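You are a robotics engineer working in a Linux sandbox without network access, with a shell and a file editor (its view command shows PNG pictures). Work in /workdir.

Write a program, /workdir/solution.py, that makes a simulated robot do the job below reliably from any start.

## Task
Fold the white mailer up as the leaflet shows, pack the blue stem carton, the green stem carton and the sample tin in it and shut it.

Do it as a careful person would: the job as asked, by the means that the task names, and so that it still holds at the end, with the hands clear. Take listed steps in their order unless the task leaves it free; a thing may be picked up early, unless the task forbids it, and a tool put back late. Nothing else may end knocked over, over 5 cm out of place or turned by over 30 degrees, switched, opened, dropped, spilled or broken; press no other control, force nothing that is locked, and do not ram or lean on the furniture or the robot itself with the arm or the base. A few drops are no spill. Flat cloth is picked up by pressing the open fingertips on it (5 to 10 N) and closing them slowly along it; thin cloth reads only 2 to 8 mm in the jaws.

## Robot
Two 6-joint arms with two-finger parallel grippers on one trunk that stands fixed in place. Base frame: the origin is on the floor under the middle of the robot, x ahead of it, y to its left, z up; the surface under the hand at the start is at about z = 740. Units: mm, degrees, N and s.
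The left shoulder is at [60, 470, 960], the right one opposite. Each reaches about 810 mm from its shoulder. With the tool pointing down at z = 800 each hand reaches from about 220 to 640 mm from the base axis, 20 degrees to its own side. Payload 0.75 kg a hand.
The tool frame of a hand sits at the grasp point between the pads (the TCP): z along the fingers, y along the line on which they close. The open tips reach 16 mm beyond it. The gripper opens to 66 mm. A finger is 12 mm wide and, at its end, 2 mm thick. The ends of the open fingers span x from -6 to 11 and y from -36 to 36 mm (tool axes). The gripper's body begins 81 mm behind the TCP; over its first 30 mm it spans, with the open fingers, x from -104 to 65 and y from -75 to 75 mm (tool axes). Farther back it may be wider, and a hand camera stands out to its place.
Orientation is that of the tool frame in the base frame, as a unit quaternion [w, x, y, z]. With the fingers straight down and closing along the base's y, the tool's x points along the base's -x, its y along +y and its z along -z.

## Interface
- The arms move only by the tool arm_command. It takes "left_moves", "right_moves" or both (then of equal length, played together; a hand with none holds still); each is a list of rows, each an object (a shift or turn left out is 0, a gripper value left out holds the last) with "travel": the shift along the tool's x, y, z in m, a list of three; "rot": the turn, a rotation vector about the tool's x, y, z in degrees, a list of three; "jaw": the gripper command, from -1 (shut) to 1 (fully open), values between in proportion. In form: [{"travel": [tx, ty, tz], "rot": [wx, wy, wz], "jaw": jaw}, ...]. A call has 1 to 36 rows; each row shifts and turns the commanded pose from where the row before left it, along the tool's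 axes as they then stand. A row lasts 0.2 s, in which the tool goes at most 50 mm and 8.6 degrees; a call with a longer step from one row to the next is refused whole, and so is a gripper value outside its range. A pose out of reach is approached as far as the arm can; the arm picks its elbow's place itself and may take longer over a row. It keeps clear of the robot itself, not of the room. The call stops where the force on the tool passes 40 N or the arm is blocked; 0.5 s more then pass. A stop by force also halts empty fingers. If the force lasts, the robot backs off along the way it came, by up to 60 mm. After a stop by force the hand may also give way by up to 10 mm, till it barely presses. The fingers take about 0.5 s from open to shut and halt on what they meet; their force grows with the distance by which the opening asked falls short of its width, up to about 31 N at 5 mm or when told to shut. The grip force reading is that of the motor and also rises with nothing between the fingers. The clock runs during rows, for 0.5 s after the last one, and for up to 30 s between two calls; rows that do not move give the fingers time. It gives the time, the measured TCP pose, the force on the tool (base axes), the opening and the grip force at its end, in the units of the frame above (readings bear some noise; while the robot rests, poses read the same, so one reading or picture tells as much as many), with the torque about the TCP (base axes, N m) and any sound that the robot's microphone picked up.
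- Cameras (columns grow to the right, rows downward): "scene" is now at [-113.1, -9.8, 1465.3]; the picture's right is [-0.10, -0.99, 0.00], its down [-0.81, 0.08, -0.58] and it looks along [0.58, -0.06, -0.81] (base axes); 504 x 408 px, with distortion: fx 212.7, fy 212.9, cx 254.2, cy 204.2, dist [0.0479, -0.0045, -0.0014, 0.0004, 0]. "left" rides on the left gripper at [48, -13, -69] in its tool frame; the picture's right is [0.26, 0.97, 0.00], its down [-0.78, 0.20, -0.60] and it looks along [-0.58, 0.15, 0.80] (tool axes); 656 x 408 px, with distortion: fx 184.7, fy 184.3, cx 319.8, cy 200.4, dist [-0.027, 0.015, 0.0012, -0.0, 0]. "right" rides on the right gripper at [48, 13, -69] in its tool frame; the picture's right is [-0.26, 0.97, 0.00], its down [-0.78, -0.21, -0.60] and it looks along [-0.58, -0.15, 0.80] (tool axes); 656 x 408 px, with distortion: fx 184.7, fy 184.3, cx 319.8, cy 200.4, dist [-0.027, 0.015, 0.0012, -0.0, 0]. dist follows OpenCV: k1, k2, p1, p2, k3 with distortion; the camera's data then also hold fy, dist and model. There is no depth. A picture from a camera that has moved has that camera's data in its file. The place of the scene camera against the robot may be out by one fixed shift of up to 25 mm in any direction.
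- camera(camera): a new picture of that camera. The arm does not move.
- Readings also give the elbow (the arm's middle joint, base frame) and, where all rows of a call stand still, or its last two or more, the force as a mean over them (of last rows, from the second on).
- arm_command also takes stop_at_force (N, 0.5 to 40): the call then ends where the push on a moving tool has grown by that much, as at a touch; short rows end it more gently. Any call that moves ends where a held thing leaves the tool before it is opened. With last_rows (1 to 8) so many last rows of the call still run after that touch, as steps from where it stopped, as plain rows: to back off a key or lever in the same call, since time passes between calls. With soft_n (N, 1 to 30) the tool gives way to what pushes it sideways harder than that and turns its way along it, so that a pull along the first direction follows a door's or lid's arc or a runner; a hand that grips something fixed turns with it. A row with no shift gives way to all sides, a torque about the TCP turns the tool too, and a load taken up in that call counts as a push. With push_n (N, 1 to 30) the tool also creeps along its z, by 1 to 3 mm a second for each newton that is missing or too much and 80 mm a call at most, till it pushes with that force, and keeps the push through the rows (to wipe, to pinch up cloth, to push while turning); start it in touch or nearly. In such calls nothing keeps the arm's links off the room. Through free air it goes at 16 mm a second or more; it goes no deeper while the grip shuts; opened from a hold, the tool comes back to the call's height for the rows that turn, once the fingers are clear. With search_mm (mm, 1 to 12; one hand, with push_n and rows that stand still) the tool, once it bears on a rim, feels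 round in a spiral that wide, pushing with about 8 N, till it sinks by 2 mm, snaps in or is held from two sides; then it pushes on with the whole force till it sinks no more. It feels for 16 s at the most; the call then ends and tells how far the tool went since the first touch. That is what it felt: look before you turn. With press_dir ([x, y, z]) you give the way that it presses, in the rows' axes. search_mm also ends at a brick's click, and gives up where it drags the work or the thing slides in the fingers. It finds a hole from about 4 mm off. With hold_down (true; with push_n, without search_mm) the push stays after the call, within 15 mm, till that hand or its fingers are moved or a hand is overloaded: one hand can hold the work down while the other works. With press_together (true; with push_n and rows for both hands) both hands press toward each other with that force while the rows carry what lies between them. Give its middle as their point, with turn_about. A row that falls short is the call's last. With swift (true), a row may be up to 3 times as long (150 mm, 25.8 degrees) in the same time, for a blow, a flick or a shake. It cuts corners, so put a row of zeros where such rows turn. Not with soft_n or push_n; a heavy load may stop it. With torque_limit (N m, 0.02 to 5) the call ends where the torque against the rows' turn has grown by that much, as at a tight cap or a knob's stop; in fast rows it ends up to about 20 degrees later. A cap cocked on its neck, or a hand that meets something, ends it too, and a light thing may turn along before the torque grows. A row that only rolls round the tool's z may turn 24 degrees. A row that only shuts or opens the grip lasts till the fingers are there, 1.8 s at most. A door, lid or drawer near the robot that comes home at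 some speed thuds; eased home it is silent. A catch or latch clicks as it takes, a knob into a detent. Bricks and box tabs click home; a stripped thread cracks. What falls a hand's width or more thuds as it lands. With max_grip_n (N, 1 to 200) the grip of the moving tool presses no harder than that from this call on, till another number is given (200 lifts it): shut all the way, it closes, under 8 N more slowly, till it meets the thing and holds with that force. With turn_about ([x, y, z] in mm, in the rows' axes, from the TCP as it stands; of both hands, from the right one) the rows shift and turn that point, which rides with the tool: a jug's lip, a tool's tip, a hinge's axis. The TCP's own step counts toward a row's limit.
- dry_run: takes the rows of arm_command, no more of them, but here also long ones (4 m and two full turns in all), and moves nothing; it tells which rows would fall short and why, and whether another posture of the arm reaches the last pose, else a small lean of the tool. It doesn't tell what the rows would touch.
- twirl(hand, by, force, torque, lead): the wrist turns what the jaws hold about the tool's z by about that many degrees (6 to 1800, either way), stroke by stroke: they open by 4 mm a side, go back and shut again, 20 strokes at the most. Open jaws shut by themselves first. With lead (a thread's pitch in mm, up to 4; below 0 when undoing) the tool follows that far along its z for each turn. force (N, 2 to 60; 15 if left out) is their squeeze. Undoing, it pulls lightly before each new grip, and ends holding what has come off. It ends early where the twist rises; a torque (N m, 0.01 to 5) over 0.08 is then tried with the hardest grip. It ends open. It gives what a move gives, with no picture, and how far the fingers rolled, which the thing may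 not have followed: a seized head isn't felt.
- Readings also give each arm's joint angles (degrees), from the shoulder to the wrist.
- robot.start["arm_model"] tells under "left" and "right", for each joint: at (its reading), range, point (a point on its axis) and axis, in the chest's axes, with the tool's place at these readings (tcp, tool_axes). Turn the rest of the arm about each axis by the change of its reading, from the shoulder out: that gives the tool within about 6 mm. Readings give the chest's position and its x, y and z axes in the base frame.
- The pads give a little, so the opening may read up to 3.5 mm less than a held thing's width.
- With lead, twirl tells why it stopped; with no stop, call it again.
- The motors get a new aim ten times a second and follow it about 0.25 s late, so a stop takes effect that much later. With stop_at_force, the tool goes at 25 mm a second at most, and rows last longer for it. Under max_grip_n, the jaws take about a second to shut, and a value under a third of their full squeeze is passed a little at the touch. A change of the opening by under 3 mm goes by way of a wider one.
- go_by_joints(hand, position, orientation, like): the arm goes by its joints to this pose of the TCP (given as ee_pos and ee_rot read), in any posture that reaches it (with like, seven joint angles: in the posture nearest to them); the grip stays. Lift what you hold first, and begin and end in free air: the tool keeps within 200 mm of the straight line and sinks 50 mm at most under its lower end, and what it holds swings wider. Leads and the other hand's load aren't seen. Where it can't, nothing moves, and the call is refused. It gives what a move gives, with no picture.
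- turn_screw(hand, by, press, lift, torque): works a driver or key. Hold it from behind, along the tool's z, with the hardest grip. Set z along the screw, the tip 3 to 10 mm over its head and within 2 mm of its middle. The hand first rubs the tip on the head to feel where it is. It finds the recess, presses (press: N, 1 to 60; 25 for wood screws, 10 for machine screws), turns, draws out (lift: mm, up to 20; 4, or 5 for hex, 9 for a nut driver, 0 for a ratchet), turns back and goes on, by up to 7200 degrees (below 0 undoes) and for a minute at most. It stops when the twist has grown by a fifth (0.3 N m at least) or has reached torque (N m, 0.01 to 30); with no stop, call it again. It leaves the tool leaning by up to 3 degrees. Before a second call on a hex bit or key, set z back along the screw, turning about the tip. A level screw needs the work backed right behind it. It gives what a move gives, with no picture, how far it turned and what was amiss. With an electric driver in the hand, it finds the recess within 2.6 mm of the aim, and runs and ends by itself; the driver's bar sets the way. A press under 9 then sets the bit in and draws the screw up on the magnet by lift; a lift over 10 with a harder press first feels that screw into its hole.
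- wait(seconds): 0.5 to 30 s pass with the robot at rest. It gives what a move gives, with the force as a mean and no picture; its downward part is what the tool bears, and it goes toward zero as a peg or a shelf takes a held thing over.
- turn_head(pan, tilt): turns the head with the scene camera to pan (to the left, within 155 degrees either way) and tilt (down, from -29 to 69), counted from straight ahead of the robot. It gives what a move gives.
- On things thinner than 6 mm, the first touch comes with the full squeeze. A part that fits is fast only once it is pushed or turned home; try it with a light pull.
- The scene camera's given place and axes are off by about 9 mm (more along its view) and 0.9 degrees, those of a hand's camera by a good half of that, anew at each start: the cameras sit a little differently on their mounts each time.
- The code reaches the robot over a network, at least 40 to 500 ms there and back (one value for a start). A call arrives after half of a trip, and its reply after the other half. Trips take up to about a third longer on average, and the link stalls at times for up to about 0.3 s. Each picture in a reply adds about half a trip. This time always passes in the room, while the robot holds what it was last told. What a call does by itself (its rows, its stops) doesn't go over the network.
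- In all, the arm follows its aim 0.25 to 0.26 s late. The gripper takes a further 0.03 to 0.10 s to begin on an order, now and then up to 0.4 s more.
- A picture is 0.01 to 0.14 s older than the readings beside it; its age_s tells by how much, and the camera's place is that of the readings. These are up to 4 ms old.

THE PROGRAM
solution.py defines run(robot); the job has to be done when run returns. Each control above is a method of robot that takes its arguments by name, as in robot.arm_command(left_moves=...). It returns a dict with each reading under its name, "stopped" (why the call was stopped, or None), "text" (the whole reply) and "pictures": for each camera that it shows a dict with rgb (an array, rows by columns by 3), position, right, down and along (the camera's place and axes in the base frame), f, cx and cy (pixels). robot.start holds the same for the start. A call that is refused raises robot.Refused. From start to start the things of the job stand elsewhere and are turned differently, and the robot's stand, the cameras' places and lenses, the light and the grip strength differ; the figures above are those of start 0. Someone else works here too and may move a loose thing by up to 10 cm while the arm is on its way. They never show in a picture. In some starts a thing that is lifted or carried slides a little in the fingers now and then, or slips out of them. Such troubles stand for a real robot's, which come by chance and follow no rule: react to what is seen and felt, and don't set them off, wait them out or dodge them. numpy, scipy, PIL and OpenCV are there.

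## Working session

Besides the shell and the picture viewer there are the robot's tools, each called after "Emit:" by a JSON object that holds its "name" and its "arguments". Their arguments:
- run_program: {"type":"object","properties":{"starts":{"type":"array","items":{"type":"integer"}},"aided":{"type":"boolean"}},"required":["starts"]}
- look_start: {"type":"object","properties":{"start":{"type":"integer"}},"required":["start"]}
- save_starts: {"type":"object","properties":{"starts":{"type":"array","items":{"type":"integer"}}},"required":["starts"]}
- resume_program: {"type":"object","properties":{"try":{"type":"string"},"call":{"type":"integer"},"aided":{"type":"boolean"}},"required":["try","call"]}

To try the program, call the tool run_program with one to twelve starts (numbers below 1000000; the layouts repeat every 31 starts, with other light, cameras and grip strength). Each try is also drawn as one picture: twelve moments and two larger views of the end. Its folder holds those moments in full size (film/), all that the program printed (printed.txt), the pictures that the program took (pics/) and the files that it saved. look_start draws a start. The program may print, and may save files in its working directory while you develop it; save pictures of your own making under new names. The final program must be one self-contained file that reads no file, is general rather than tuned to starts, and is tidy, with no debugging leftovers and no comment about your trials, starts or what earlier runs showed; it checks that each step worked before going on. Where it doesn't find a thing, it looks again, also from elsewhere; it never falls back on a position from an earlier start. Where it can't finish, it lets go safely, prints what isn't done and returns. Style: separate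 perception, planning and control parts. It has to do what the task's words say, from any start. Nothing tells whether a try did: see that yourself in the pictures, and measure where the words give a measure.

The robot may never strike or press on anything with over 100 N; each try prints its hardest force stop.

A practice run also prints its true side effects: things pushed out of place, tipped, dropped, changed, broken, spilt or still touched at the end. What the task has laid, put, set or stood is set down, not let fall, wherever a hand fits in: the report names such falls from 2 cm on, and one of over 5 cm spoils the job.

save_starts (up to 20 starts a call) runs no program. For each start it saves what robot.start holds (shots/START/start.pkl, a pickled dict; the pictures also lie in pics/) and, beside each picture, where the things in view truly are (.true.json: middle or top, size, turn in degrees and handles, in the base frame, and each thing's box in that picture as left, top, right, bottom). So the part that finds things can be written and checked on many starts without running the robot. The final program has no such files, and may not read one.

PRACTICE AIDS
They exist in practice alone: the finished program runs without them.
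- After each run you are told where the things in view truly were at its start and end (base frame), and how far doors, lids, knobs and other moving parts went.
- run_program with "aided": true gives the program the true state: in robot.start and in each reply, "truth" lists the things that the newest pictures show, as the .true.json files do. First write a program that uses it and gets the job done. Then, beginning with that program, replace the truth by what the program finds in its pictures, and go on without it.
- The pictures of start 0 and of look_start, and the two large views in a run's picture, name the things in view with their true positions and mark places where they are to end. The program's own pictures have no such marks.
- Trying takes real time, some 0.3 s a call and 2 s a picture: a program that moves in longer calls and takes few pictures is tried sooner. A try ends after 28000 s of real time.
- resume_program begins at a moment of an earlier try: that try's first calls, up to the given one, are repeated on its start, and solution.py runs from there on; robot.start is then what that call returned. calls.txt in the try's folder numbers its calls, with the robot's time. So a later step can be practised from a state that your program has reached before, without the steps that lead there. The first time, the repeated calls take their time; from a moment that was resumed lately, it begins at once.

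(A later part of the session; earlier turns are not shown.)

View /workdir/runs/083_start158/film.png

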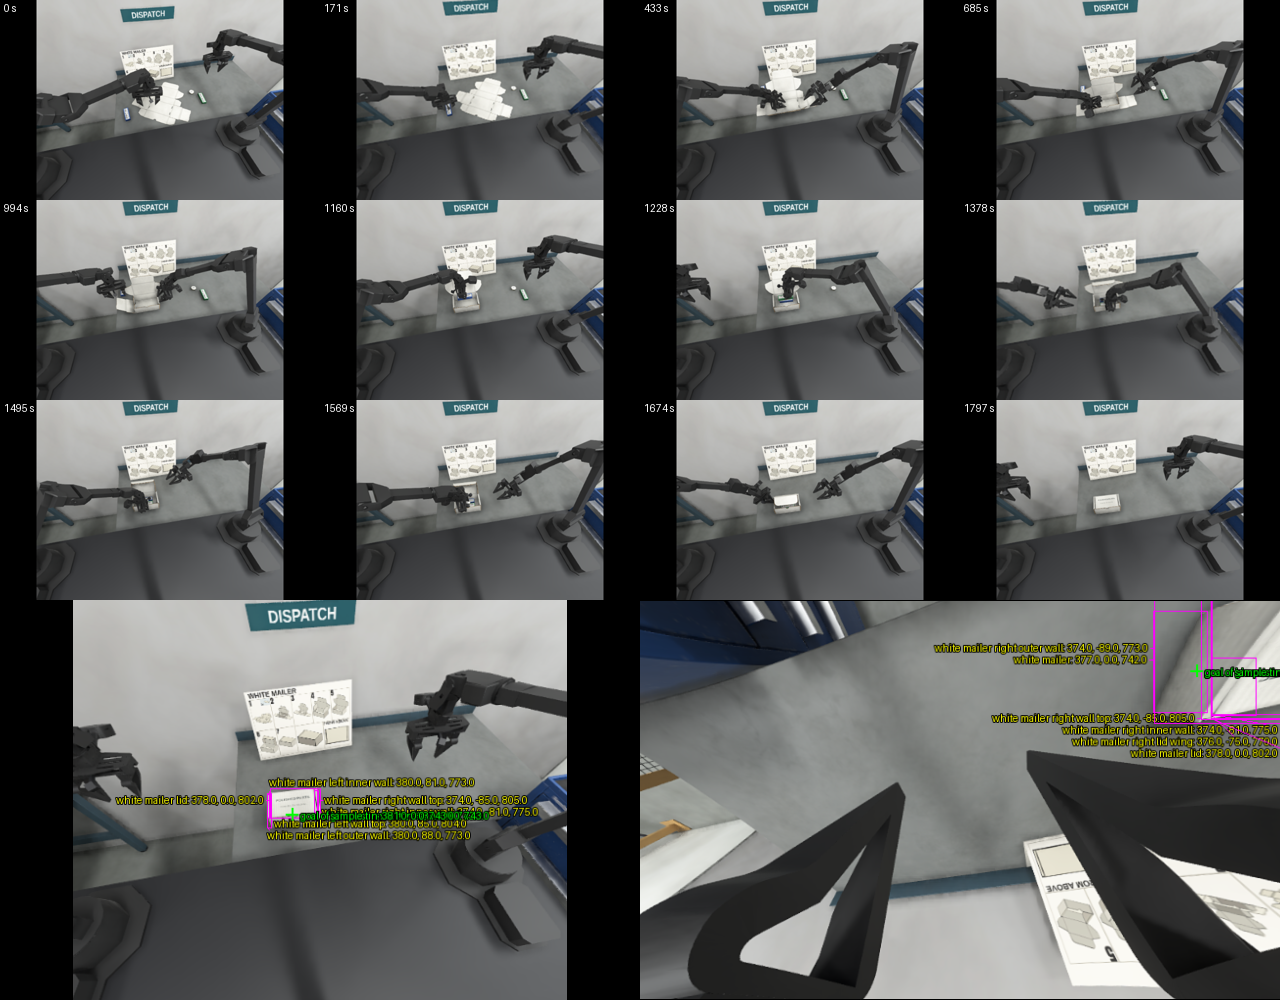

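```bash
cd /workdir && ls runs/083_start158 runs/083_start158/film; ls runs/083_start158/pics | wc -l; cat src/35_things.py src/40_control.py src/50_plan.py
```

```text
runs/083_start158:
calls.txt
film
film.png
pics
printed.txt
solution.py

runs/083_start158/film:
00_0s.png
01_171s.png
02_433s.png
03_685s.png
04_994s.png
05_1160s.png
06_1228s.png
07_1378s.png
08_1495s.png
09_1569s.png
10_1674s.png
11_1797s.png
314
# ======================================================================
# Perception: the things to pack
# ======================================================================

TIN_LABEL_RADIUS = 18.5


def level_grid(low, high, z, cell):
    xs, ys = np.meshgrid(np.arange(low[0], high[0], cell), np.arange(low[1], high[1], cell))
    return np.stack([xs, ys, np.full(xs.shape, float(z))], -1)


def find_carton(view, carton, grid):
    """The place at which a carton's outline fits a patch of its colour, or None."""
    shown, pixels = view.shows(grid), view.pixels(grid)
    levels = np.array([sample(np.log(gaussian_filter(view.rgb[..., index] + 12.0, 0.6)), pixels) for index in range(3)])
    red, green, blue = levels - np.median((levels - levels.mean(0))[:, shown], 1)[:, None, None]
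    tint = shown * (np.minimum(blue - red, 1.5 * (blue - green)) / 1.8 if carton.colour == "blue"
                    else np.minimum(green - red, 1.5 * (green - blue)))
    eye, top = view.camera[:3, 3], grid[0, 0, 2]
    directions = np.array([heading(angle) for angle in range(0, 360, 10)]).T

    def place_at(values):
        return pose((values[0], values[1], top - carton.height), turn(UP * values[2]))

    def misfit(values, extent):
        rays = carton.block(place_at(values)) - eye
        return ((eye + rays * (top - eye[2]) / rays[:, 2:]) @ directions).max(0) + values[3] - extent

    gap = np.ones((int(8 / (grid[0, 1, 0] - grid[0, 0, 0])),) * 2, np.uint8)
    count, patches = cv2.connectedComponents(cv2.dilate((tint > 0.06).astype(np.uint8), gap))
    best, least = None, 2 + 0.6 * np.linalg.norm(grid.mean((0, 1)) - eye) / view.focal[0]
    for index in range(1, count):
        strong = np.percentile(tint[patches == index], 95)
        points = grid[(patches == index) & (tint > max(0.06, 0.17 * strong))]
        if strong > 0.15 and 60 < np.ptp(points, axis=0).max() < 150:
            along = np.linalg.eigh(np.cov(points[:, :2].T))[1][:, 1]
            guess = np.r_[points.mean(0)[:2], np.arctan2(along[1], along[0]) / RAD, 0]
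            fit = least_squares(misfit, guess, loss="soft_l1", args=((points @ directions).max(0),))
            error = np.abs(fit.fun).mean() + abs(fit.x[3]) / 4
            if error < least:
                best, least = place_at(fit.x), error
    return best


def find_tin(view, tin, grid):
    """The place at which the picture grows darker all round the tin's white label, or None."""
    cell = grid[0, 1, 0] - grid[0, 0, 0]
    slopes = slopes_of(sample(view.shade, view.pixels(grid)), 1.8 / cell) * view.shows(grid)
    drops = []
    for x, y, _ in map(heading, range(0, 360, 15)):
        drop = -(slopes[0] * x + slopes[1] * y) - 0.5 * np.abs(slopes[0] * y - slopes[1] * x)
        drops.append(np.roll(drop, np.round(-TIN_LABEL_RADIUS / cell * np.array((y, x))).astype(int), (0, 1)))
    score = np.sort(drops, 0)[2:14].mean(0)
    if score.max() < 0.3:
        return None
    peak = grid[np.unravel_index(score.argmax(), score.shape)]
    near = (score > 0.7 * score.max()) & (np.linalg.norm(grid - peak, axis=-1) < 8)
    return pose(grid[near].mean(0) - tin.height * UP)


def find_thing(view, thing, low, high, floor, cell):
    """Search a rectangle of a level surface for a thing that lies on it."""
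    grid = level_grid(low, high, floor + thing.height, cell)
    if not view.shows(grid).any():
        return None
    return (find_tin if thing.is_round else find_carton)(view, thing, grid)
# ======================================================================
# Control: soft arms that follow paths of the true fingertips
# ======================================================================

JOINT_STIFFNESS = np.array([4.0, 4.6, 4.0, 0.8, 1.5, 0.5])  # N m per degree
FINEST_STEP = np.array([0.06, 0.1, 0.15, 0.3, 0.25, 0.5])  # degrees
TRIM_RANGE = np.array([10.0, 20.0, 5.0, 2.0, 2.0, 2.0])  # degrees of travel over which a trim fades
FINEST_JAW_STEP = 3.2
ROWS_PER_CALL = 36
FAST, STEADY, SLOW = 36.0, 12.0, 5.0  # mm per row


def reported_tool(reply, hand):
    w, x, y, z = reply[f"{hand}_ee_rot"]
    return pose(reply[f"{hand}_ee_pos"], Rotation.from_quat((x, y, z, w)).as_matrix())


def jaw_command(opening):
    return float(np.clip(2 * opening / FULL_OPENING - 1, -1, 1))


class Arm:
    """One arm's readings and commands; it aims ahead of the sag and friction of its joints."""

    def __init__(self, hand, start):
        self.name = hand
        shoulder = np.add(start["chest position"], start["arm_model"][hand]["point"][1])
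        mount = inverse(reported_tool(start, hand) @ TOOL_TO_TIP) @ reported_camera(start["pictures"][hand])
        self.model = ArmModel(shoulder, mount)
        self.mirror = np.sign(start["arm_model"][hand]["axis"][0][2])
        # How far each joint rests beyond its aim after it went down (first row) or up.
        self.lag_table = np.array([(0.18, 0.0, 0.55, 0.4, 0.45, 0.3), (-0.18, 0.5, -0.3, -0.2, -0.15, -0.3)])
        self.lag_samples = []
        self.read(start)
        self.restart()

    def read(self, reply):
        waist, shoulder, _, elbow, roll, pitch, twist = reply[f"{self.name}_joint angles"]
        joints = np.array([waist * self.mirror, shoulder, elbow - 90, roll * self.mirror, pitch, twist * self.mirror])
        hand, jacobian = self.model.jacobian(joints, 0 * self.model.errors)
        miss = difference(reported_tool(reply, self.name) @ TOOL_TO_TIP, hand)
        self.joints = joints + np.linalg.solve(jacobian.T @ jacobian + 4 * np.eye(6), jacobian.T @ miss)
        self.opening, self.force = reply[f"{self.name}_grip_width"], np.array(reply[f"{self.name}_contact_force"])

    def restart(self):
        self.aim, self.goal = self.joints.copy(), self.joints.copy()
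        self.way, self.push, self.trim = np.zeros(6), np.zeros(3), np.zeros((2, 6))

    @property
    def pose(self):
        return self.model.hand(self.joints)

    @property
    def goal_pose(self):
        return self.model.hand(self.goal)

    @property
    def is_slack(self):
        """Whether the hand has ceased to bear on what it should press."""
        return np.linalg.norm(self.push) > 10 and -self.force @ self.push < 0.4 * self.push @ self.push

    def lifting_lag(self, joints):
        return np.array([0, 0.25 * self.model.weight_torques(joints)[1], 0, 0, 0, 0])

    def learn_lag(self):
        """Refine the lag table after a move through free air."""
        lag = self.joints - self.aim - self.lifting_lag(self.joints) * (self.way < 0)
        self.lag_samples = self.lag_samples or [self.lag_table.copy()] * 2
        self.lag_samples.append(np.where([self.way < -0.99, self.way > 0.99], lag, np.nan))
        middle = np.nanmedian(self.lag_samples, 0)
        self.lag_table = np.nanmean(np.clip(self.lag_samples, middle - 0.5, middle + 0.5), 0)

    def correction(self):
        """The command row that takes out what the last move through free air has missed."""
        wanted = self.goal
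        jacobian = self.model.jacobian(wanted)[1] * np.repeat((1.0, 0.5), 3)[:, None]
        miss = np.linalg.solve(jacobian.T @ jacobian + 2 * np.eye(6), jacobian.T @ jacobian @ (self.joints - wanted))
        self.trim += np.where([self.way < -0.99, self.way > 0.99], miss, 0)
        self.goal = np.where(np.abs(miss) > FINEST_STEP, wanted + miss, wanted)
        return self.row_to(self.aim_for(wanted, self.push))

    def aim_for(self, joints, push):
        """The aim that brings the arm to these joints while it pushes with a force."""
        self.way = np.clip(self.way + (joints - self.goal) / 0.08, -1, 1)
        self.trim *= np.exp(-np.abs(joints - self.goal) / TRIM_RANGE)
        down, up = self.lag_table + self.trim + (self.lifting_lag(joints), np.zeros(6))
        lag = (up + down) / 2 + self.way * (up - down) / 2
        torques = self.model.jacobian(joints)[1][:3].T @ push / RAD / 1000
        self.goal, self.push = joints, push
        return np.clip(joints - lag + torques / JOINT_STIFFNESS, *JOINT_RANGE.T)

    def rows_needed(self, aim):
        step = difference(self.model.tool_as_read(aim), self.model.tool_as_read(self.aim))
        return int(max(np.linalg.norm(step[:3]) / 46, np.linalg.norm(step[3:]) / 8)) + 1

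    def row_to(self, aim):
        """A command row, with the aim that it ends at."""
        step = inverse(self.model.tool_as_read(self.aim)) @ self.model.tool_as_read(aim)
        self.aim = aim
        return {"travel": (step[:3, 3] / 1000).tolist(), "rot": turn_vector(step[:3, :3]).tolist()}, aim

    def still_row(self, **orders):
        return orders, self.aim


class Hands:
    """Moves one hand or both along straight lines between poses."""

    def __init__(self, robot):
        self.robot = robot
        self.arms = {hand: Arm(hand, robot.start) for hand in HANDS}
        self.clicks = 0

    def __getitem__(self, hand):
        return self.arms[hand]

    def take(self, reply):
        for arm in self.arms.values():
            arm.read(reply)
        self.clicks += "".join(re.findall(r"heard: .*", reply["text"])).count("click")
        return reply

    def send(self, rows, **options):
        """Play rows for one hand or both.

        Card that slides out of the jaws stops the rows, and so may a jolt at a
        hand that only holds the work down; neither is a reason to give up.
        """
        done, count, jolts = 0, len(next(iter(rows.values()))), 0
        while done < count:
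            moves = {f"{hand}_moves": [row for row, _ in part[done:done + ROWS_PER_CALL]] for hand, part in rows.items()}
            reply = self.take(self.robot.arm_command(**moves, **options))
            stopped = reply["stopped"]
            if stopped and "held thing" not in stopped:
                jolts += 1
                holders = [arm for hand, arm in self.arms.items() if hand not in rows and f"{hand} hand" in stopped and arm.push.any()]
                if not holders or jolts > 2:
                    self.stand_still()
                    raise StepFailed("a hand met more force than it may")
                holders[0].aim = holders[0].aim_for(holders[0].goal, 0.8 * holders[0].push)
            row = re.search(r"row (\d+)", stopped or "")
            done = min(count, done + (int(row[1]) if row else ROWS_PER_CALL))
            self.aim_at({hand: arm.aim for hand, arm in self.arms.items() if hand not in rows and (stopped or arm.is_slack)})
            if stopped or "out of reach" in reply["text"]:
                self.aim_at({hand: part[done - 1][1] for hand, part in rows.items()})

    def stand_still(self):
        for arm in self.arms.values():
            arm.restart()
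            arm.aim = arm.aim_for(arm.joints, np.zeros(3))
        self.aim_at({hand: arm.aim for hand, arm in self.arms.items()})

    def aim_at(self, aims):
        """Absolute commands, which make the commanded poses known again; tell whether they were all taken."""
        for _ in range(3):
            replies = [self.go_by_joints(self[hand], aim) for hand, aim in aims.items()]
            if not any(reply and reply["stopped"] for reply in replies):
                return all(replies)
        return False

    def go_by_joints(self, arm, aim):
        tool = arm.model.tool_as_read(aim)
        x, y, z, w = Rotation.from_matrix(tool[:3, :3]).as_quat().tolist()
        waist, shoulder, elbow, roll, pitch, twist = (aim * (arm.mirror, 1, 1, arm.mirror, 1, arm.mirror)).tolist()
        try:
            return self.take(self.robot.go_by_joints(hand=arm.name, position=tool[:3, 3].tolist(), orientation=[w, x, y, z],
                                                     like=[waist, shoulder, 0, elbow + 90, roll, pitch, twist]))
        except self.robot.Refused:
            return None

    def play(self, joint_paths, pushes=None, opening=None, **options):
        """Lead the hands through their lists of joints, with one opening or with one for each step."""
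        rows = {hand: [] for hand in joint_paths}
        steps = list(zip(*joint_paths.values()))
        openings, ordered = np.broadcast_to(np.array(opening, float), len(steps)), np.inf
        for index, together in enumerate(steps):
            push = np.zeros(3) if pushes is None else pushes[index]
            aims = {hand: self[hand].aim_for(joints, push) for hand, joints in zip(rows, together)}
            count = max(self[hand].rows_needed(aim) for hand, aim in aims.items())
            for hand, aim in aims.items():
                rows[hand] += map(self[hand].row_to, np.linspace(self[hand].aim, aim, count + 1)[1:])
            if abs(openings[index] - ordered) > FINEST_JAW_STEP:
                ordered = openings[index]
                for hand in rows:
                    rows[hand][-count][0]["jaw"] = jaw_command(ordered)
        self.send(rows, **options)

    def follow(self, paths, pace=STEADY, push=(0, 0, 0), opening=None, **options):
        """Lead the hands through their lists of poses; push and opening are given once or for each pose."""
        joint_paths = {hand: [self[hand].goal] for hand in paths}
        waypoints = list(zip(*paths.values()))
        first = self[next(iter(paths))]
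        pushes, arrivals = [first.push], [0]
        for targets, force in zip(waypoints, np.broadcast_to(push, (len(waypoints), 3))):
            starts = [self[hand].model.hand(joint_paths[hand][-1]) for hand in paths]
            steps = [difference(target, start) for target, start in zip(targets, starts)]
            count = int(max(max(np.linalg.norm(step[:3]) / pace, np.linalg.norm(step[3:]) / 4.5) for step in steps)) + 1
            pushes += [pushes[-1] + (force - pushes[-1]) * min(1, index / min(count, 3)) for index in range(1, count + 1)]
            arrivals.append(arrivals[-1] + count)
            for hand, start, step in zip(paths, starts, steps):
                for index in range(1, count + 1):
                    model = self[hand].model
                    joints = model.within_range(model.solve(nudged(start, step * index / count), joint_paths[hand][-1]))
                    if joints is None:
                        raise StepFailed(f"the {hand} hand cannot reach that far")
                    joint_paths[hand].append(joints)
        if np.ndim(opening):
            opening = np.interp(np.arange(1, len(pushes)), arrivals, np.r_[first.opening, opening])
        self.play({hand: path[1:] for hand, path in joint_paths.items()}, pushes[1:], opening, **options)

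    def move(self, hand, *poses, **options):
        self.follow({hand: poses}, **options)

    def swing(self, hand, route, opening=None):
        """Go through free air by way of the given postures."""
        arm = self[hand]
        in_step = self.aim_at({hand: arm.aim})  # small errors of the rows add up
        self.play({hand: arm.model.joint_path(route, 28.0, 5.5)[1:] + [route[-1]] * 2}, opening=opening)
        if in_step:
            arm.learn_lag()
        else:
            self.aim_at({hand: arm.aim})

    def settle(self, hand, tolerance=1.0, tries=3):
        """Correct a hand in free air until its fingertips are where they were sent."""
        arm = self[hand]
        for _ in range(tries):
            if np.linalg.norm(difference(arm.pose, arm.goal_pose)[:3]) > tolerance:
                self.send({hand: [arm.correction(), arm.still_row()]})

    def lean_on(self, hand, force):
        """Press with a steady force where the hand stands.  At rest the joints' friction fades."""
        arm = self[hand]
        arm.way, arm.trim = 0 * arm.way, 0 * arm.trim
        self.play({hand: [arm.goal] * 5}, np.linspace(arm.push, force, 4)[[1, 2, 3, 3, 3]])

    def restart_at(self, hand, target):
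        arm = self[hand]
        joints = arm.model.posture(target)
        way = np.sign(joints - arm.joints)
        self.aim_at({hand: joints})
        arm.restart()
        arm.aim, arm.way = joints, way

    def rest(self, seconds=0.5):
        self.take(self.robot.wait(seconds=seconds))

    def grip(self, hand, opening, **options):
        self.send({hand: [self[hand].still_row(jaw=jaw_command(opening)), self[hand].still_row()]}, **options)

    def close_gently(self, hand, opening):
        openings = np.linspace(self[hand].opening, opening, max(2, int(abs(self[hand].opening - opening) / 3.5) + 1))
        self.send({hand: [self[hand].still_row(jaw=jaw_command(value), travel=[0, 0, 1e-6]) for value in openings[1:]]})
# ======================================================================
# Planning
# ======================================================================


def attitude(along, camera_side):
    """The hand's rotation with the fingers along one direction and its camera toward another."""
    z = unit(along)
    y = unit(np.cross(z, camera_side))
    return np.c_[np.cross(y, z), y, z]


def parking_pose(hand):
    return pose((330, -SIDE[hand] * 400, TABLE_Z + 240), attitude(-UP, -X_AXIS))


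def gap_to_stand(points):
    return np.maximum(points[:, 0] - STAND_X, points[:, 2] - STAND_Z).min()


def survey_poses(model, mailer, count=9):
    """Poses from which a hand's camera sees the flat blank, chosen to reveal the arm's errors."""
    middle = apply(mailer.frame, (0, 40, 0))
    outward = unit((middle - model.shoulder) * (1, 1, 0))
    sideways = np.cross(UP, outward)
    random = np.random.default_rng(0)
    options = []
    for _ in range(3000):
        lean, sway, twist, ahead, aside, height = random.uniform((-.4, -.8, -170, -130, -130, 70),
                                                                 (1.1, .8, 170, 100, 130, 160))
        rotation = attitude(lean * outward + sway * sideways - UP, -outward) @ turn(UP * twist)
        target = pose(middle + ahead * outward + aside * sideways + height * UP, rotation)
        camera = target @ model.camera_mount
        sight = camera[:3, :3] @ unit((0, -0.25, 1))
        if sight[2] > -0.7 or sight @ unit(middle - camera[:3, 3]) < 0.93:
            continue
        joints = model.posture(target)
        if (joints is not None and model.margin(joints) > 8 and joints[4] > 20 and joints[2] > -58
                and gap_to_stand(apply(target, hand_shape(FULL_OPENING)[0])) > 55):
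            effects = [difference(model.camera(joints, errors), camera)
                       for errors in model.errors + np.diag(ArmModel.ERROR_SPREAD) * 0.1]
            options.append((target, joints, np.array(effects) * 10 / np.repeat((0.5, 0.15), 3)))
        if len(options) == 80:
            break
    information, chosen = np.eye(len(ArmModel.ERROR_SPREAD)), []
    for _ in range(min(count, len(options))):
        gains = [np.linalg.slogdet(information + effects @ effects.T)[1] for _, _, effects in options]
        chosen.append(options.pop(int(np.argmax(gains))))
        information = information + chosen[-1][2] @ chosen[-1][2].T
    return [target for target, joints, _ in sorted(chosen, key=lambda option: option[1][5])]


def for_hand(hand, frame):
    """A pose in the mailer's frame that was laid out for the right hand, for either hand."""
    return frame if hand == "right" else np.diag((-1.0, 1, 1, 1)) @ frame @ np.diag((1.0, -1, 1, 1))


def stance(hand, along, camera_side):
    """A hand's rotation in the mailer's frame, given as for the right hand."""
    return for_hand(hand, pose(rotation=attitude(along, camera_side)))[:3, :3]


@functools.cache
def finger_points(opening):
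    """Points along the edges of both fingers, in the hand's frame."""
    return np.concatenate([filled(block, 20) for block in finger_blocks(opening)])


def touching(mailer, name, spot, rotation, face=-1, opening=0.0):
    """The hand's pose with the shut fingers, or one open one, against a panel's outer (-1) or inner face."""
    panel_frame = mailer.panel_frames()[name]
    rotation, normal = mailer.frame[:3, :3] @ rotation, panel_frame[:3, 2] * face
    hand = fingertip_at(apply(panel_frame, (*spot, 0)), rotation, opening, normal)
    points = finger_points(opening)
    points = apply(inverse(panel_frame) @ hand, points[points[:, 1] * (rotation[:, 1] @ normal) * opening >= 0])
    depth = (-face * points[PANELS[name].outside_by(points) < 0, 2]).max()
    return shifted(hand, normal * (depth + HALF_THICK))


def folding_force(mailer, crease, name, spot):
    """The force at a spot of a panel that bends a crease on."""
    frames, hinge = mailer.panel_frames(), PANELS[crease]
    way = np.cross(frames[crease][:3, :3] @ hinge.axis, apply(frames[name], (*spot, 0)) - apply(frames[crease], hinge.pivot))
    return way / (way @ way) * CREASE_STRENGTH * np.ptp(hinge.outline @ hinge.axis[:2])


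def angles_between(first, last, step=5.0):
    return np.linspace(first, last, int(abs(last - first) / step) + 2)


def fingertip_at(point, rotation, opening, toward):
    """The hand's pose that puts the inner edge of the fingertip lying toward a direction at a point."""
    return pose(point - rotation[:, 1] * np.sign(rotation[:, 1] @ toward) * opening / 2, rotation)


def leaning(hand, tilt, toward=0.0, camera=180.0):
    """A hand's rotation in the mailer's frame; headings are given as for the right hand."""
    rotation = turn(np.cross(UP, heading(toward)) * tilt) @ attitude(-UP, heading(camera))
    return for_hand(hand, pose(rotation=rotation))[:3, :3]


def pressing(mailer, hand, spot, rotation, opening):
    """The hand's pose with its fingertips on the flat card; the spot is given as for the right hand."""
    lowest = (finger_points(opening) @ rotation[2]).min()
    return mailer.frame @ pose((SIDE[hand] * spot[0], spot[1], HALF_THICK - lowest), rotation)


@functools.cache
def panel_points(name):
    panel = PANELS[name]
    low, high = panel.outline.min(0) + 3, panel.outline.max(0)
    grid = cuboid(np.arange(low[0], high[0], 8), np.arange(low[1], high[1], 8), [0])
    return np.r_[grid[panel.outside_by(grid) < 0], outline_samples(panel.outline, 5)[0]]


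@functools.cache
def hand_shape(opening):
    """Corners of a hand's blocks, their bounding planes, and where each block's planes begin."""
    blocks = finger_blocks(opening) + HAND_BODY
    planes = [np.unique(ConvexHull(block).equations.round(5), axis=0) for block in blocks]
    return (np.concatenate([filled(block, 3) for block in blocks]), np.concatenate(planes),
            np.cumsum([0] + [len(part) for part in planes[:-1]]))


def hand_gap(hand, opening, points):
    """How far a hand keeps from the nearest of some points."""
    _, planes, starts = hand_shape(round(opening))
    return np.maximum.reduceat(planes[:, :3] @ apply(inverse(hand), points).T + planes[:, 3:], starts).min()


def obstacle_points(mailer, blocks):
    card = [apply(frame, panel_points(name)) for name, frame in mailer.panel_frames().items()]
    return np.concatenate(card + [filled(block, 8) for block in blocks])


class Surroundings:
    """What one hand has to keep clear of on its way: the mailer, the things, the other arm, table and stand."""

    def __init__(self, arm, other, mailer, things):
        self.arm = arm
        other_arm = [filled(block, 4) for block in other.model.blocks(other.joints, other.opening)]
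        self.points = np.concatenate([obstacle_points(mailer, things)] + other_arm)

    def clearance(self, joints, opening):
        hand, pivots, _ = self.arm.model.chain(joints)
        corners = apply(hand, hand_shape(round(opening))[0])
        forearm, offsets = pivots[4] - pivots[2], self.points - pivots[2]
        offsets -= np.outer(np.clip(offsets @ forearm / (forearm @ forearm), 0, 1), forearm)
        return min(hand_gap(hand, opening, self.points), corners[:, 2].min() - TABLE_Z, gap_to_stand(corners) - 15,
                   np.linalg.norm(offsets, axis=1).min() - 40)

    def shortfall(self, route, opening):
        """By how much a route through the given postures comes too close; next to its ends it may come closer."""
        path = self.arm.model.joint_path(route, 12.0, 3.0)
        gaps = np.array([self.clearance(joints, opening) for joints in path])
        steps = np.arange(len(path))
        return (np.minimum(np.minimum(gaps[0] + steps, gaps[-1] + steps[::-1]) - 3, 25) - gaps).max()

    def route(self, target, opening, detours):
        """Postures that lead to a pose: straight, or by the first detour that keeps clear."""
        model, best = self.arm.model, None
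        for detour in [[]] + detours:
            route = [self.arm.goal] + [model.posture(place) for place in detour + [target]]
            if all(joints is not None for joints in route):
                shortfall = self.shortfall(route, opening)
                if best is None or shortfall < best[0]:
                    best = shortfall, route
                if shortfall <= 2:
                    break
        if best is None:
            raise StepFailed(f"the {self.arm.name} hand cannot reach that far")
        return best[1]
```

```bash
cd /workdir && cat src/55_folds.py src/57_table.py
```

```text
# ======================================================================
# Planning: the folds
# ======================================================================
# Spots, leans and headings are given as for the right hand.

WAY = {"front": -1, "back": 1}


class Stroke:
    """The way of shut fingers that push a panel round its crease.

    Tables give, against the panel's angle, the spot that is touched, the hand's lean, the
    share of the folding force that the arm aims ahead for, and how other creases give way.
    """

    def __init__(self, mailer, hand, name, spots, leans, effort, giving=(), face=-1):
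        self.mailer, self.hand, self.name, self.face = mailer, hand, name, face
        self.spots, self.leans, self.effort, self.giving = spots, leans, effort, dict(giving)

    def spot(self, angle):
        return blend(self.spots, angle) * (SIDE[self.hand], 1)

    def state(self, angle):
        return self.mailer.changed({self.name: angle, **{name: blend(table, angle) for name, table in self.giving.items()}})

    def pose(self, angle):
        return touching(self.state(angle), self.name, self.spot(angle), leaning(self.hand, *blend(self.leans, angle)), self.face)

    def force(self, angle):
        return -self.face * blend(self.effort, angle) * folding_force(self.state(angle), self.name, self.name, self.spot(angle))


def wall_stroke(mailer, wall):
    if wall == "back":
        return Stroke(mailer, "right", wall, {0: (10, 110)}, {0: (22, 20, 180)}, {0: 1})
    return Stroke(mailer, "right", wall, {0: (-42, -108)}, {0: (12, -50, 180)}, {60: 0, 100: 1, 135: 1.2, 150: 1.3})


def ear_stroke(mailer, hand, wall):
    name = f"{hand} {wall} ear"
    leans = {"back": {0: (50, 5, 152), 90: (48, -6, 160), 148: (46, -17, 155)},
             "front": {0: (38, 10, 170), 90: (42, -5, 185), 148: (25, 0, 180)}}[wall]
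    giving = {wall: {min(mailer[name], 20): mailer[wall], 40: 93, 90: 89, 148: 80} if mailer[name] < 40 else {0: mailer[wall]}}
    # The fingers climb on a front ear, which keeps its lower edge from jamming on the floor.
    spots = {"back": {0: (123, 80)}, "front": {-15: (124, -69), 70: (123, -82), 110: (123, -80)}}[wall]
    return Stroke(mailer, hand, name, spots, leans, {0: 0, 140: 1.4}, giving)


def wing_stroke(mailer, hand):
    name = f"{hand} wing"
    sway = {0: 0, 15: 9, 60: 6, 90: 0, 140: -7} if mailer[name] < 30 else {mailer[name]: 0, 140: -7}
    return Stroke(mailer, hand, name, {0: (118, 160)}, {0: (55, 28, 180), 90: (55, 10, 180), 148: (58, 0, 180)},
                  {0: 0, 40: 1}, {"lid": {angle: mailer["lid"] + by for angle, by in sway.items()}})


def lid_back_stroke(mailer, hand):
    return Stroke(mailer, hand, "lid", {0: (55, 200)}, {-65: (36, -60, 300), 0: (42, -90, 320)}, {-15: 1, 0: 0}, face=1)


def lid_down_stroke(mailer, hand):
    return Stroke(mailer, hand, "lid", {0: (26, 210)}, {0: (62, 19, 270), 60: (25, 10, 270)}, {0: 0, 10: 1})


def wall_angle(mailer, wall, hand_pose):
    """The angle at which a wall stands when the fingertips bear on its outer face."""
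    _, y, z = (inverse(mailer.frame) @ hand_pose)[:3, 3]
    return bearing((WAY[wall] * y - FLOOR_Y, z)) + 2.7


def viewpoint(mailer, hand):
    """A hand's pose from which its camera sees the walls or, once the tuck flap is creased, the lid."""
    if mailer["tuck"] > 40:
        return mailer.frame @ pose((SIDE[hand] * 180, -55, 145), leaning(hand, 60, 14, 180))
    height = 110 if not 40 < mailer[f"{hand} outer"] < 80 else 150
    return mailer.frame @ pose((SIDE[hand] * 190, 0, height), leaning(hand, 35, 0, 180))


def at_edge(mailer, name, angle, press, opening, twist=8.0, roll=0.0):
    """The hand's pose with the pad of its outer finger against the free edge of an ear or a side."""
    hand, part = name.split()[:2]
    spot, way = ((220, -4), 1) if part == "outer" else ((135.1, WAY[part] * 75), -1)
    edge, outward = np.r_[spot, -HALF_THICK] * (SIDE[hand], 1, 1), SIDE[hand] * X_AXIS
    rotation = turn(X_AXIS * way * roll) @ turn(SIDE[hand] * UP * way * twist) @ leaning(hand, 6, 0, 270)
    depth = np.clip(apply(mailer.panel_frames()[name], edge)[2] - TABLE_Z, 0, 12)
    point = apply(mailer.changed({name: angle}).panel_frames()[name], edge - press * outward)
    return backed(fingertip_at(point, mailer.frame[:3, :3] @ rotation, opening, mailer.frame[:3, :3] @ outward), -depth)


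def edge_path(mailer, name, last, press, opening):
    """Poses that carry a free edge up.

    The fingertip catches the edge by one corner only.  Just off the table it rocks,
    so that its other corner steps down past the edge and takes it over.
    """
    low = mailer[name] + (9 if "ear" in name else 4)
    states = [(low, 8, 0), (low, 8, 16), (low, -8, 16)] + [(angle, -3, 10) for angle in angles_between(low + 7, last)]
    return [at_edge(mailer, name, angle, press, opening, twist, roll) for angle, twist, roll in states]


WEDGE_STANCE = attitude((-1.45, 0, -1), -Y_AXIS)
WEDGE_Y = {"front": -109, "back": 103}


def wedging(mailer, x, y, z):
    """The right hand's pose with the tip of its lower finger at a point, ready to slide under the card."""
    return mailer.frame @ fingertip_at(np.array((x, y, z), float), WEDGE_STANCE, FULL_OPENING, -UP)


def prying(mailer, wall, angle, x):
    """The right hand's pose with its lower finger behind a rising wall."""
    rotation = turn(X_AXIS * WAY[wall] * 0.6 * max(0, angle - 15)) @ WEDGE_STANCE
    return touching(mailer.changed({wall: angle}), wall, (x, WEDGE_Y[wall]), rotation, opening=FULL_OPENING)


def laying_back_wall(mailer):
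    """Poses that hook the right hand behind the lid and lay it over with the back wall, and their pushes."""
    def hook(back, gap=13):
        frame = mailer.changed({"back": back, "lid": mailer["lid"] + (back - first) / 5}).panel_frames()["tuck"]
        rotation = mailer.frame[:3, :3] @ leaning("right", *blend({40: (58, HOME["yaw"] - mailer["yaw"] - 26), 90: (32, 0)}, back))
        return pose(apply(frame, (48, 279.2, -HALF_THICK)) + 36 * rotation[:, 2] + gap * mailer.frame[:3, 1], rotation)

    first = mailer["back"]
    path = [hook(first, 26)] + [hook(back) for back in angles_between(first, max(first, 90), 15)]
    path += [touching(mailer.changed({"back": back, "lid": lid}), name, (10, y), leaning("right", 22, 20))
             for back, lid, name, y in ((115, 8, "tuck", 234), (124, 8, "lid", 204), (134, 6, "lid", 164),
                                        (141, 3, "lid", 129), (143, 0, "back", 110))]
    return path, np.outer([0] * (len(path) - 4) + [1, 2, 4, 6], -UP)


UPRIGHT = {"front": 95, "back": 89}  # a lid that leans forward has its wings in the way of the rising sides


def righting(mailer, hand, wall, angle, gap=0.0):
    """A hand's pose with its fingertips behind a wall that leans outward, or behind the lid on it."""
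    name, spot, lean = {"front": ("front", (55, -110, -5.5), (30, 0, 180)), "back": ("lid", (62, 215, -9.5), (42, 10, 180))}[wall]
    point = apply(mailer.changed({wall: angle}).panel_frames()[name], np.multiply(spot, (SIDE[hand], 1, 1)) - gap * UP)
    return pose(point, mailer.frame[:3, :3] @ leaning(hand, *lean))


def with_side(mailer, hand, outer, hem):
    return mailer.changed({f"{hand} outer": outer, f"{hand} top": hem / 2, f"{hand} inner": hem / 2})


def rolling(mailer, hand, outer, hem):
    """Pose and opening with one fingertip on the inner wall and the other behind the outer wall."""
    frame = inverse(mailer.frame) @ with_side(mailer, hand, outer, hem).panel_frames()[f"{hand} inner"]
    tip = apply(frame, (SIDE[hand] * 204, -7, -HALF_THICK - np.interp(hem, (0, 90), (2, 1))))
    tilt = np.interp(outer + hem, (190, 260), (22, 0))
    span = (FLOOR_X + HALF_THICK + WALL * np.cos(outer * RAD) - abs(tip[0])) / np.cos(tilt * RAD)
    opening = FULL_OPENING if hem < 90 else min(FULL_OPENING, span)
    rotation = turn(X_AXIS * 11) @ leaning(hand, tilt, 0, np.interp(outer, (35, 60, 90), (50, 73, 90)))
    return mailer.frame @ fingertip_at(tip, rotation, opening, -SIDE[hand] * X_AXIS), opening


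def rolling_force(mailer, hand, hem):
    inner = f"{hand} inner"
    return folding_force(with_side(mailer, hand, 90, hem), inner, inner, (SIDE[hand] * 204, 0)) * (1 if hem <= 90 else UP)


def hooking_side(mailer, hand, outer):
    """A hand's pose with its inner finger outside the free edge of a side that stands half up."""
    outward = SIDE[hand] * mailer.frame[:3, 0]
    edge = apply(mailer.changed({f"{hand} outer": outer}).panel_frames()[f"{hand} inner"], (SIDE[hand] * 220, 0, -HALF_THICK))
    return fingertip_at(edge + outward - 22 * UP, rolling(mailer, hand, outer, 0)[0][:3, :3], FULL_OPENING, -outward)


def standing_side_up(mailer, hand, hem):
    """Poses and openings that bring a half raised side upright, whether its inner wall is still flat or half rolled."""
    outer = mailer[f"{hand} outer"]
    if hem < 70:
        path = [(hooking_side(mailer, hand, angle), FULL_OPENING) for angle in angles_between(outer, 75, 12)]
    else:
        path = [rolling(mailer, hand, angle, max(hem, 180 - angle)) for angle in angles_between(outer, 82, 12)]
    start = shifted(path[0][0], 11 * SIDE[hand] * mailer.frame[:3, 0]), path[0][1]
    return [start] + path + [rolling(mailer, hand, 90, hem + 10)]


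def clamping_side(mailer, hand, x, tilt):
    """A hand's pose with its fingertips on both faces of a rolled side wall, low down but clear of the floor."""
    return mailer.frame @ pose((SIDE[hand] * x, -7, 10), turn(X_AXIS * 11) @ leaning(hand, tilt, 0, 90))


# Spot, lean and opening of a hand on top of a finished side wall.
ON_SIDE_WALL = (81.5, -18), (28, 0, 180), 48
BEFORE_WING = (81, -24), (36, 5, 180), 36
BESIDE_LID = (84, 0), (42, 0, 270), 0
STEEP_ON_SIDE = (84, -24), (25, 0, 90), 0


def pressing_side(mailer, hand, hold):
    spot, lean, opening = hold
    return shifted(pressing(mailer, hand, spot, leaning(hand, *lean), opening), (WALL - 0.5) * UP)


def astride_front(mailer, hand, height):
    """A hand's pose with its fingertips on both sides of the front wall; higher up it leans away from the lid."""
    rotation = turn(X_AXIS * min(16, 0.45 * height)) @ leaning(hand, 18, 0, 180)
    y = -FLOOR_Y - height * np.cos(mailer["front"] * RAD) + min(3, height / 10)
    return shifted(pressing(mailer, hand, (-12, y), rotation, 0), height * UP)


def pinching_tuck(mailer, hand, lid, tuck, depth=30):
    """A hand's pose with the tuck flap between its fingers, which reach in from the side."""
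    frame = mailer.changed({"lid": lid, "tuck": tuck}).panel_frames()["tuck"]
    return frame @ pose((SIDE[hand] * (72 - depth), 260, 0), attitude(-SIDE[hand] * X_AXIS, Y_AXIS))


# Angles of the lid and the tuck flap, the finger's depth on the flap, and the hand's tilt.
TUCKING = (50, 95, 34, 14), (51, 108, 34, 16), (52, 117, 34, 18), (58, 115, 33, 20), (63, 111, 30, 22), (68, 106, 25, 22)
LID_PRESS_OPENING = 50.0


def straddling(mailer, hand, lid, tuck, depth, tilt):
    """Pose, opening and push with one fingertip on the lid and the other that far down the tuck flap."""
    state = mailer.changed({"lid": lid, "tuck": tuck})
    frames, spot = state.panel_frames(), (SIDE[hand] * 20, PANELS["tuck"].pivot[1] + depth)
    rotation = mailer.frame[:3, :3] @ leaning(hand, tilt, -90, 180)
    across, normal = mailer.frame[:3, :3] @ turn(X_AXIS * tilt) @ Y_AXIS, frames["lid"][:3, 2]
    tip = apply(frames["tuck"], (*spot, -HALF_THICK))
    opening = (apply(frames["lid"], (0, 200, -HALF_THICK)) - tip) @ normal / (across @ normal)
    push = (0.7 * folding_force(state, "tuck", "tuck", spot)
            + np.clip((lid - 50) / 20, 0, 1) * folding_force(state, "lid", "lid", (0, 175)))
    return pose(tip + across * opening / 2, rotation), opening, push


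def pressing_lid(mailer, hand, angle):
    """A hand's pose with its rear finger on the lid and the other in front of the mailer."""
    y, tilt = blend({72: (190, 18), 80: (203, 14), 86: (205, 10)}, angle)
    return touching(mailer.changed({"lid": angle}), "lid", (SIDE[hand] * 20, y), leaning(hand, tilt, -90, 180),
                    opening=LID_PRESS_OPENING)
# ======================================================================
# Planning: where the blank and the things go
# ======================================================================

HOME = {"x": 383.0, "y": -10.0, "yaw": -91.0}  # where both hands reach all of the blank
EXACT, NEAR, WORKABLE = (6, 1.5), (10, 2.5), (22, 5)  # shifts and turns by which the mailer may be off it
HANDS_ROOM = (295.0, 135.0)  # half the size of the space that the hands need beside it
PASSING_X = 190.0  # how far from the mailer's middle things are carried past it
GRASP_HEIGHT, GRASP_LEAN = 5.0, 12.0


def gap_to_blank(mailer, block):
    points = apply(inverse(mailer.frame), filled(block, 5))
    return min(panel.outside_by(points).min() for panel in PANELS.values())


def ways_home(mailer):
    """Sequences of places that lead the blank home: turning as it shifts, earlier, or later."""
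    def place(shift, twist):
        shares = {"x": max(shift, twist), "y": shift, "yaw": twist}
        return mailer.changed({name: mailer[name] + share * (HOME[name] - mailer[name]) for name, share in shares.items()})

    return [[place(np.clip(share - bow * share * (1 - share), 0, 1), np.clip(share + bow * share * (1 - share), 0, 1))
             for share in np.linspace(0, 1, 9)] for bow in (0, 0.7, -0.7, 1.5, -1.5)]


def next_slide(mailer, blocks):
    """The place to slide the blank toward next; it is chosen too far, since the blank lags behind the fingers."""
    way = max(ways_home(mailer), key=lambda way: min([25] + [gap_to_blank(place, block) for place in way[2:] for block in blocks]))
    near = [place for place in way[2:] if distance(place.frame, mailer.frame) < 70 and abs(place["yaw"] - mailer["yaw"]) < 16]
    goal = near[-1] if near else way[1]
    return mailer.changed({name: mailer[name] + 1.12 * (goal[name] - mailer[name]) for name in HOME})


def sliding_pose(mailer, hand, model):
    """Pose and opening of a hand with its fingertips on its own side of the mailer, flat or locked."""
    if mailer[f"{hand} outer"] > 80:
        hold = max((BESIDE_LID if mailer[f"{hand} wing"] > 60 else BEFORE_WING, STEEP_ON_SIDE),
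                   key=lambda each: min(15, model.ease(shifted(pressing_side(mailer, hand, each), 45 * UP))))
        return pressing_side(mailer, hand, hold), hold[2]
    if max(mailer[name] for name in CREASES) > 8:
        return pressing(mailer, hand, (185, 0), leaning(hand, 15, 0, 270), 0), 0
    spots = apply(mailer.frame, np.multiply([(150, 0, 3), (120, 30, 3), (60, 90, 3)], (SIDE[hand], 1, 1)))
    spot = max(spots, key=lambda spot: min(spot[0], STAND_X + 105))
    outward = (spot - model.shoulder) * (1, 1, 0)
    return pose(spot, attitude(np.interp(np.linalg.norm(outward), (330, 480), (0.1, 0.33)) * unit(outward) - UP, -outward)), 30


def is_in_the_way(mailer, block):
    x, y, _ = np.abs(apply(inverse(Mailer(HOME).frame), filled(block, 5))).T
    return (((x < HANDS_ROOM[0]) & (y < HANDS_ROOM[1] - 20 * (block[0, 1] > 0))).any()
            or min(gap_to_blank(place, block) for place in ways_home(mailer)[0][(8 if block[0, 1] > 0 else 2):]) < 20)


def waiting_place(mailer, thing, blocks):
    """A place out of the way: on the narrow left end of the table beside the lid, else the nearest free one."""
    if thing.place[1, 3] > HOME["y"]:
        return pose((HOME["x"] + 178, HOME["y"] + 180, TABLE_Z))
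    places = [pose(point, thing.place[:3, :3]) for point in cuboid(range(300, 600, 20), range(-480, -310, 20), [TABLE_Z])]
    for place in sorted(places, key=lambda place: distance(place, thing.place)):
        if (not is_in_the_way(mailer, thing.block(shifted(place, 20 * Y_AXIS)))
                and all(cdist(filled(thing.block(place), 4), filled(block, 4)).min() > 40 for block in blocks)):
            return place
    raise StepFailed(f"there is no room for the {thing.name}")


def is_behind_lid(mailer, thing):
    """Whether the lid, bent back, would leave a hand no room to pick a thing up."""
    x, y, _ = (inverse(mailer.frame) @ thing.place)[:3, 3]
    return abs(x) < 215 and y > 40


def place_beside(mailer, hand):
    return mailer.frame @ pose((SIDE[hand] * (PASSING_X - 15), -30, -HALF_THICK), turn(UP * 90))


def grasp_pose(model, place):
    """The hand's pose that holds a thing across its width, leaning toward one of its ends."""
    return max((place @ pose(GRASP_HEIGHT * UP, turn(Y_AXIS * lean) @ attitude(-UP, -X_AXIS))
                for lean in (-GRASP_LEAN, GRASP_LEAN)), key=lambda grasp: min(20, model.ease(grasp)))


def best_grasp(model, thing, obstacles):
    """A grasp with the camera toward the shoulder; on a round thing, turned as far as it takes to keep clear."""
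    outward = (thing.place[:3, 3] - model.shoulder) * (1, 1, 0)
    if not thing.is_round:
        return grasp_pose(model, thing.place @ pose(rotation=turn(UP * 180 * (thing.place[:3, 0] @ outward < 0))))
    grasps = [grasp_pose(model, pose(thing.place[:3, 3], turn(UP * (bearing(outward) + angle))))
              for angle in (0, 25, -25, 50, -50, 75, -75)]
    return max(grasps, key=lambda grasp: min(20, hand_gap(grasp, FULL_OPENING, obstacles), 3 * model.ease(grasp)))


def handier_way_round(model, start, place, grip):
    """A place as it is or turned end for end, whichever the hand that holds the thing gets to more easily."""
    return max((place, place @ pose(rotation=turn(UP * 180))),
               key=lambda end: min(25, model.ease(end @ grip)) - abs(difference(end, start)[5]) / 20)


def carrying_path(mailer, hand, start, end):
    """Places of a thing on its way: low over the table, leaning away from the lid's wing, and over the side wall."""
    def beside(x, y, z, like, lean=0):
        return pose(apply(mailer.frame, (SIDE[hand] * x, y, z)), turn(SIDE[hand] * lean * mailer.frame[:3, 1]) @ like[:3, :3])

    low, high = 30, WALL + 22
    (x, y, _), (end_x, end_y, _) = ((inverse(mailer.frame) @ place)[:3, 3] * (SIDE[hand], 1, 1) for place in (start, end))
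    if mailer[f"{hand} outer"] < 45:
        return [shifted(start, low * UP), shifted(end, low * UP)]
    if abs(x) < FLOOR_X and abs(y) < FLOOR_Y:
        return [beside(x, y, high, start), beside(end_x, end_y, high, end)]
    path = [shifted(start, low * UP)]
    if y > 0:
        path += [beside(max(x, PASSING_X), y, low, start, 23 * (x < 250)), beside(PASSING_X, -25, low, start, 23)]
    if end_x > FLOOR_X:
        return path + [shifted(end, low * UP)]
    return path + [beside(PASSING_X, -15, low, end), beside(160, 0, high, end), beside(end_x, end_y, high, end)]


def nudging(mailer, hand, point):
    """A hand's pose in the mailer with the ridge on the back of its shut fingers at a point."""
    return mailer.frame @ pose(point - 4 * SIDE[hand] * X_AXIS, turn(X_AXIS * 8) @ leaning(hand, GRASP_LEAN, 0, 0))


def lies_clear_inside(mailer, thing):
    """Whether a thing lies in the mailer and leaves room for the wings and the tuck flap."""
    x, y, _ = apply(inverse(mailer.frame), thing.block()).T
    return np.abs(x).max() < LID_X - 6 and -FLOOR_Y + 16 < y.min() and y.max() < FLOOR_Y + 5
```

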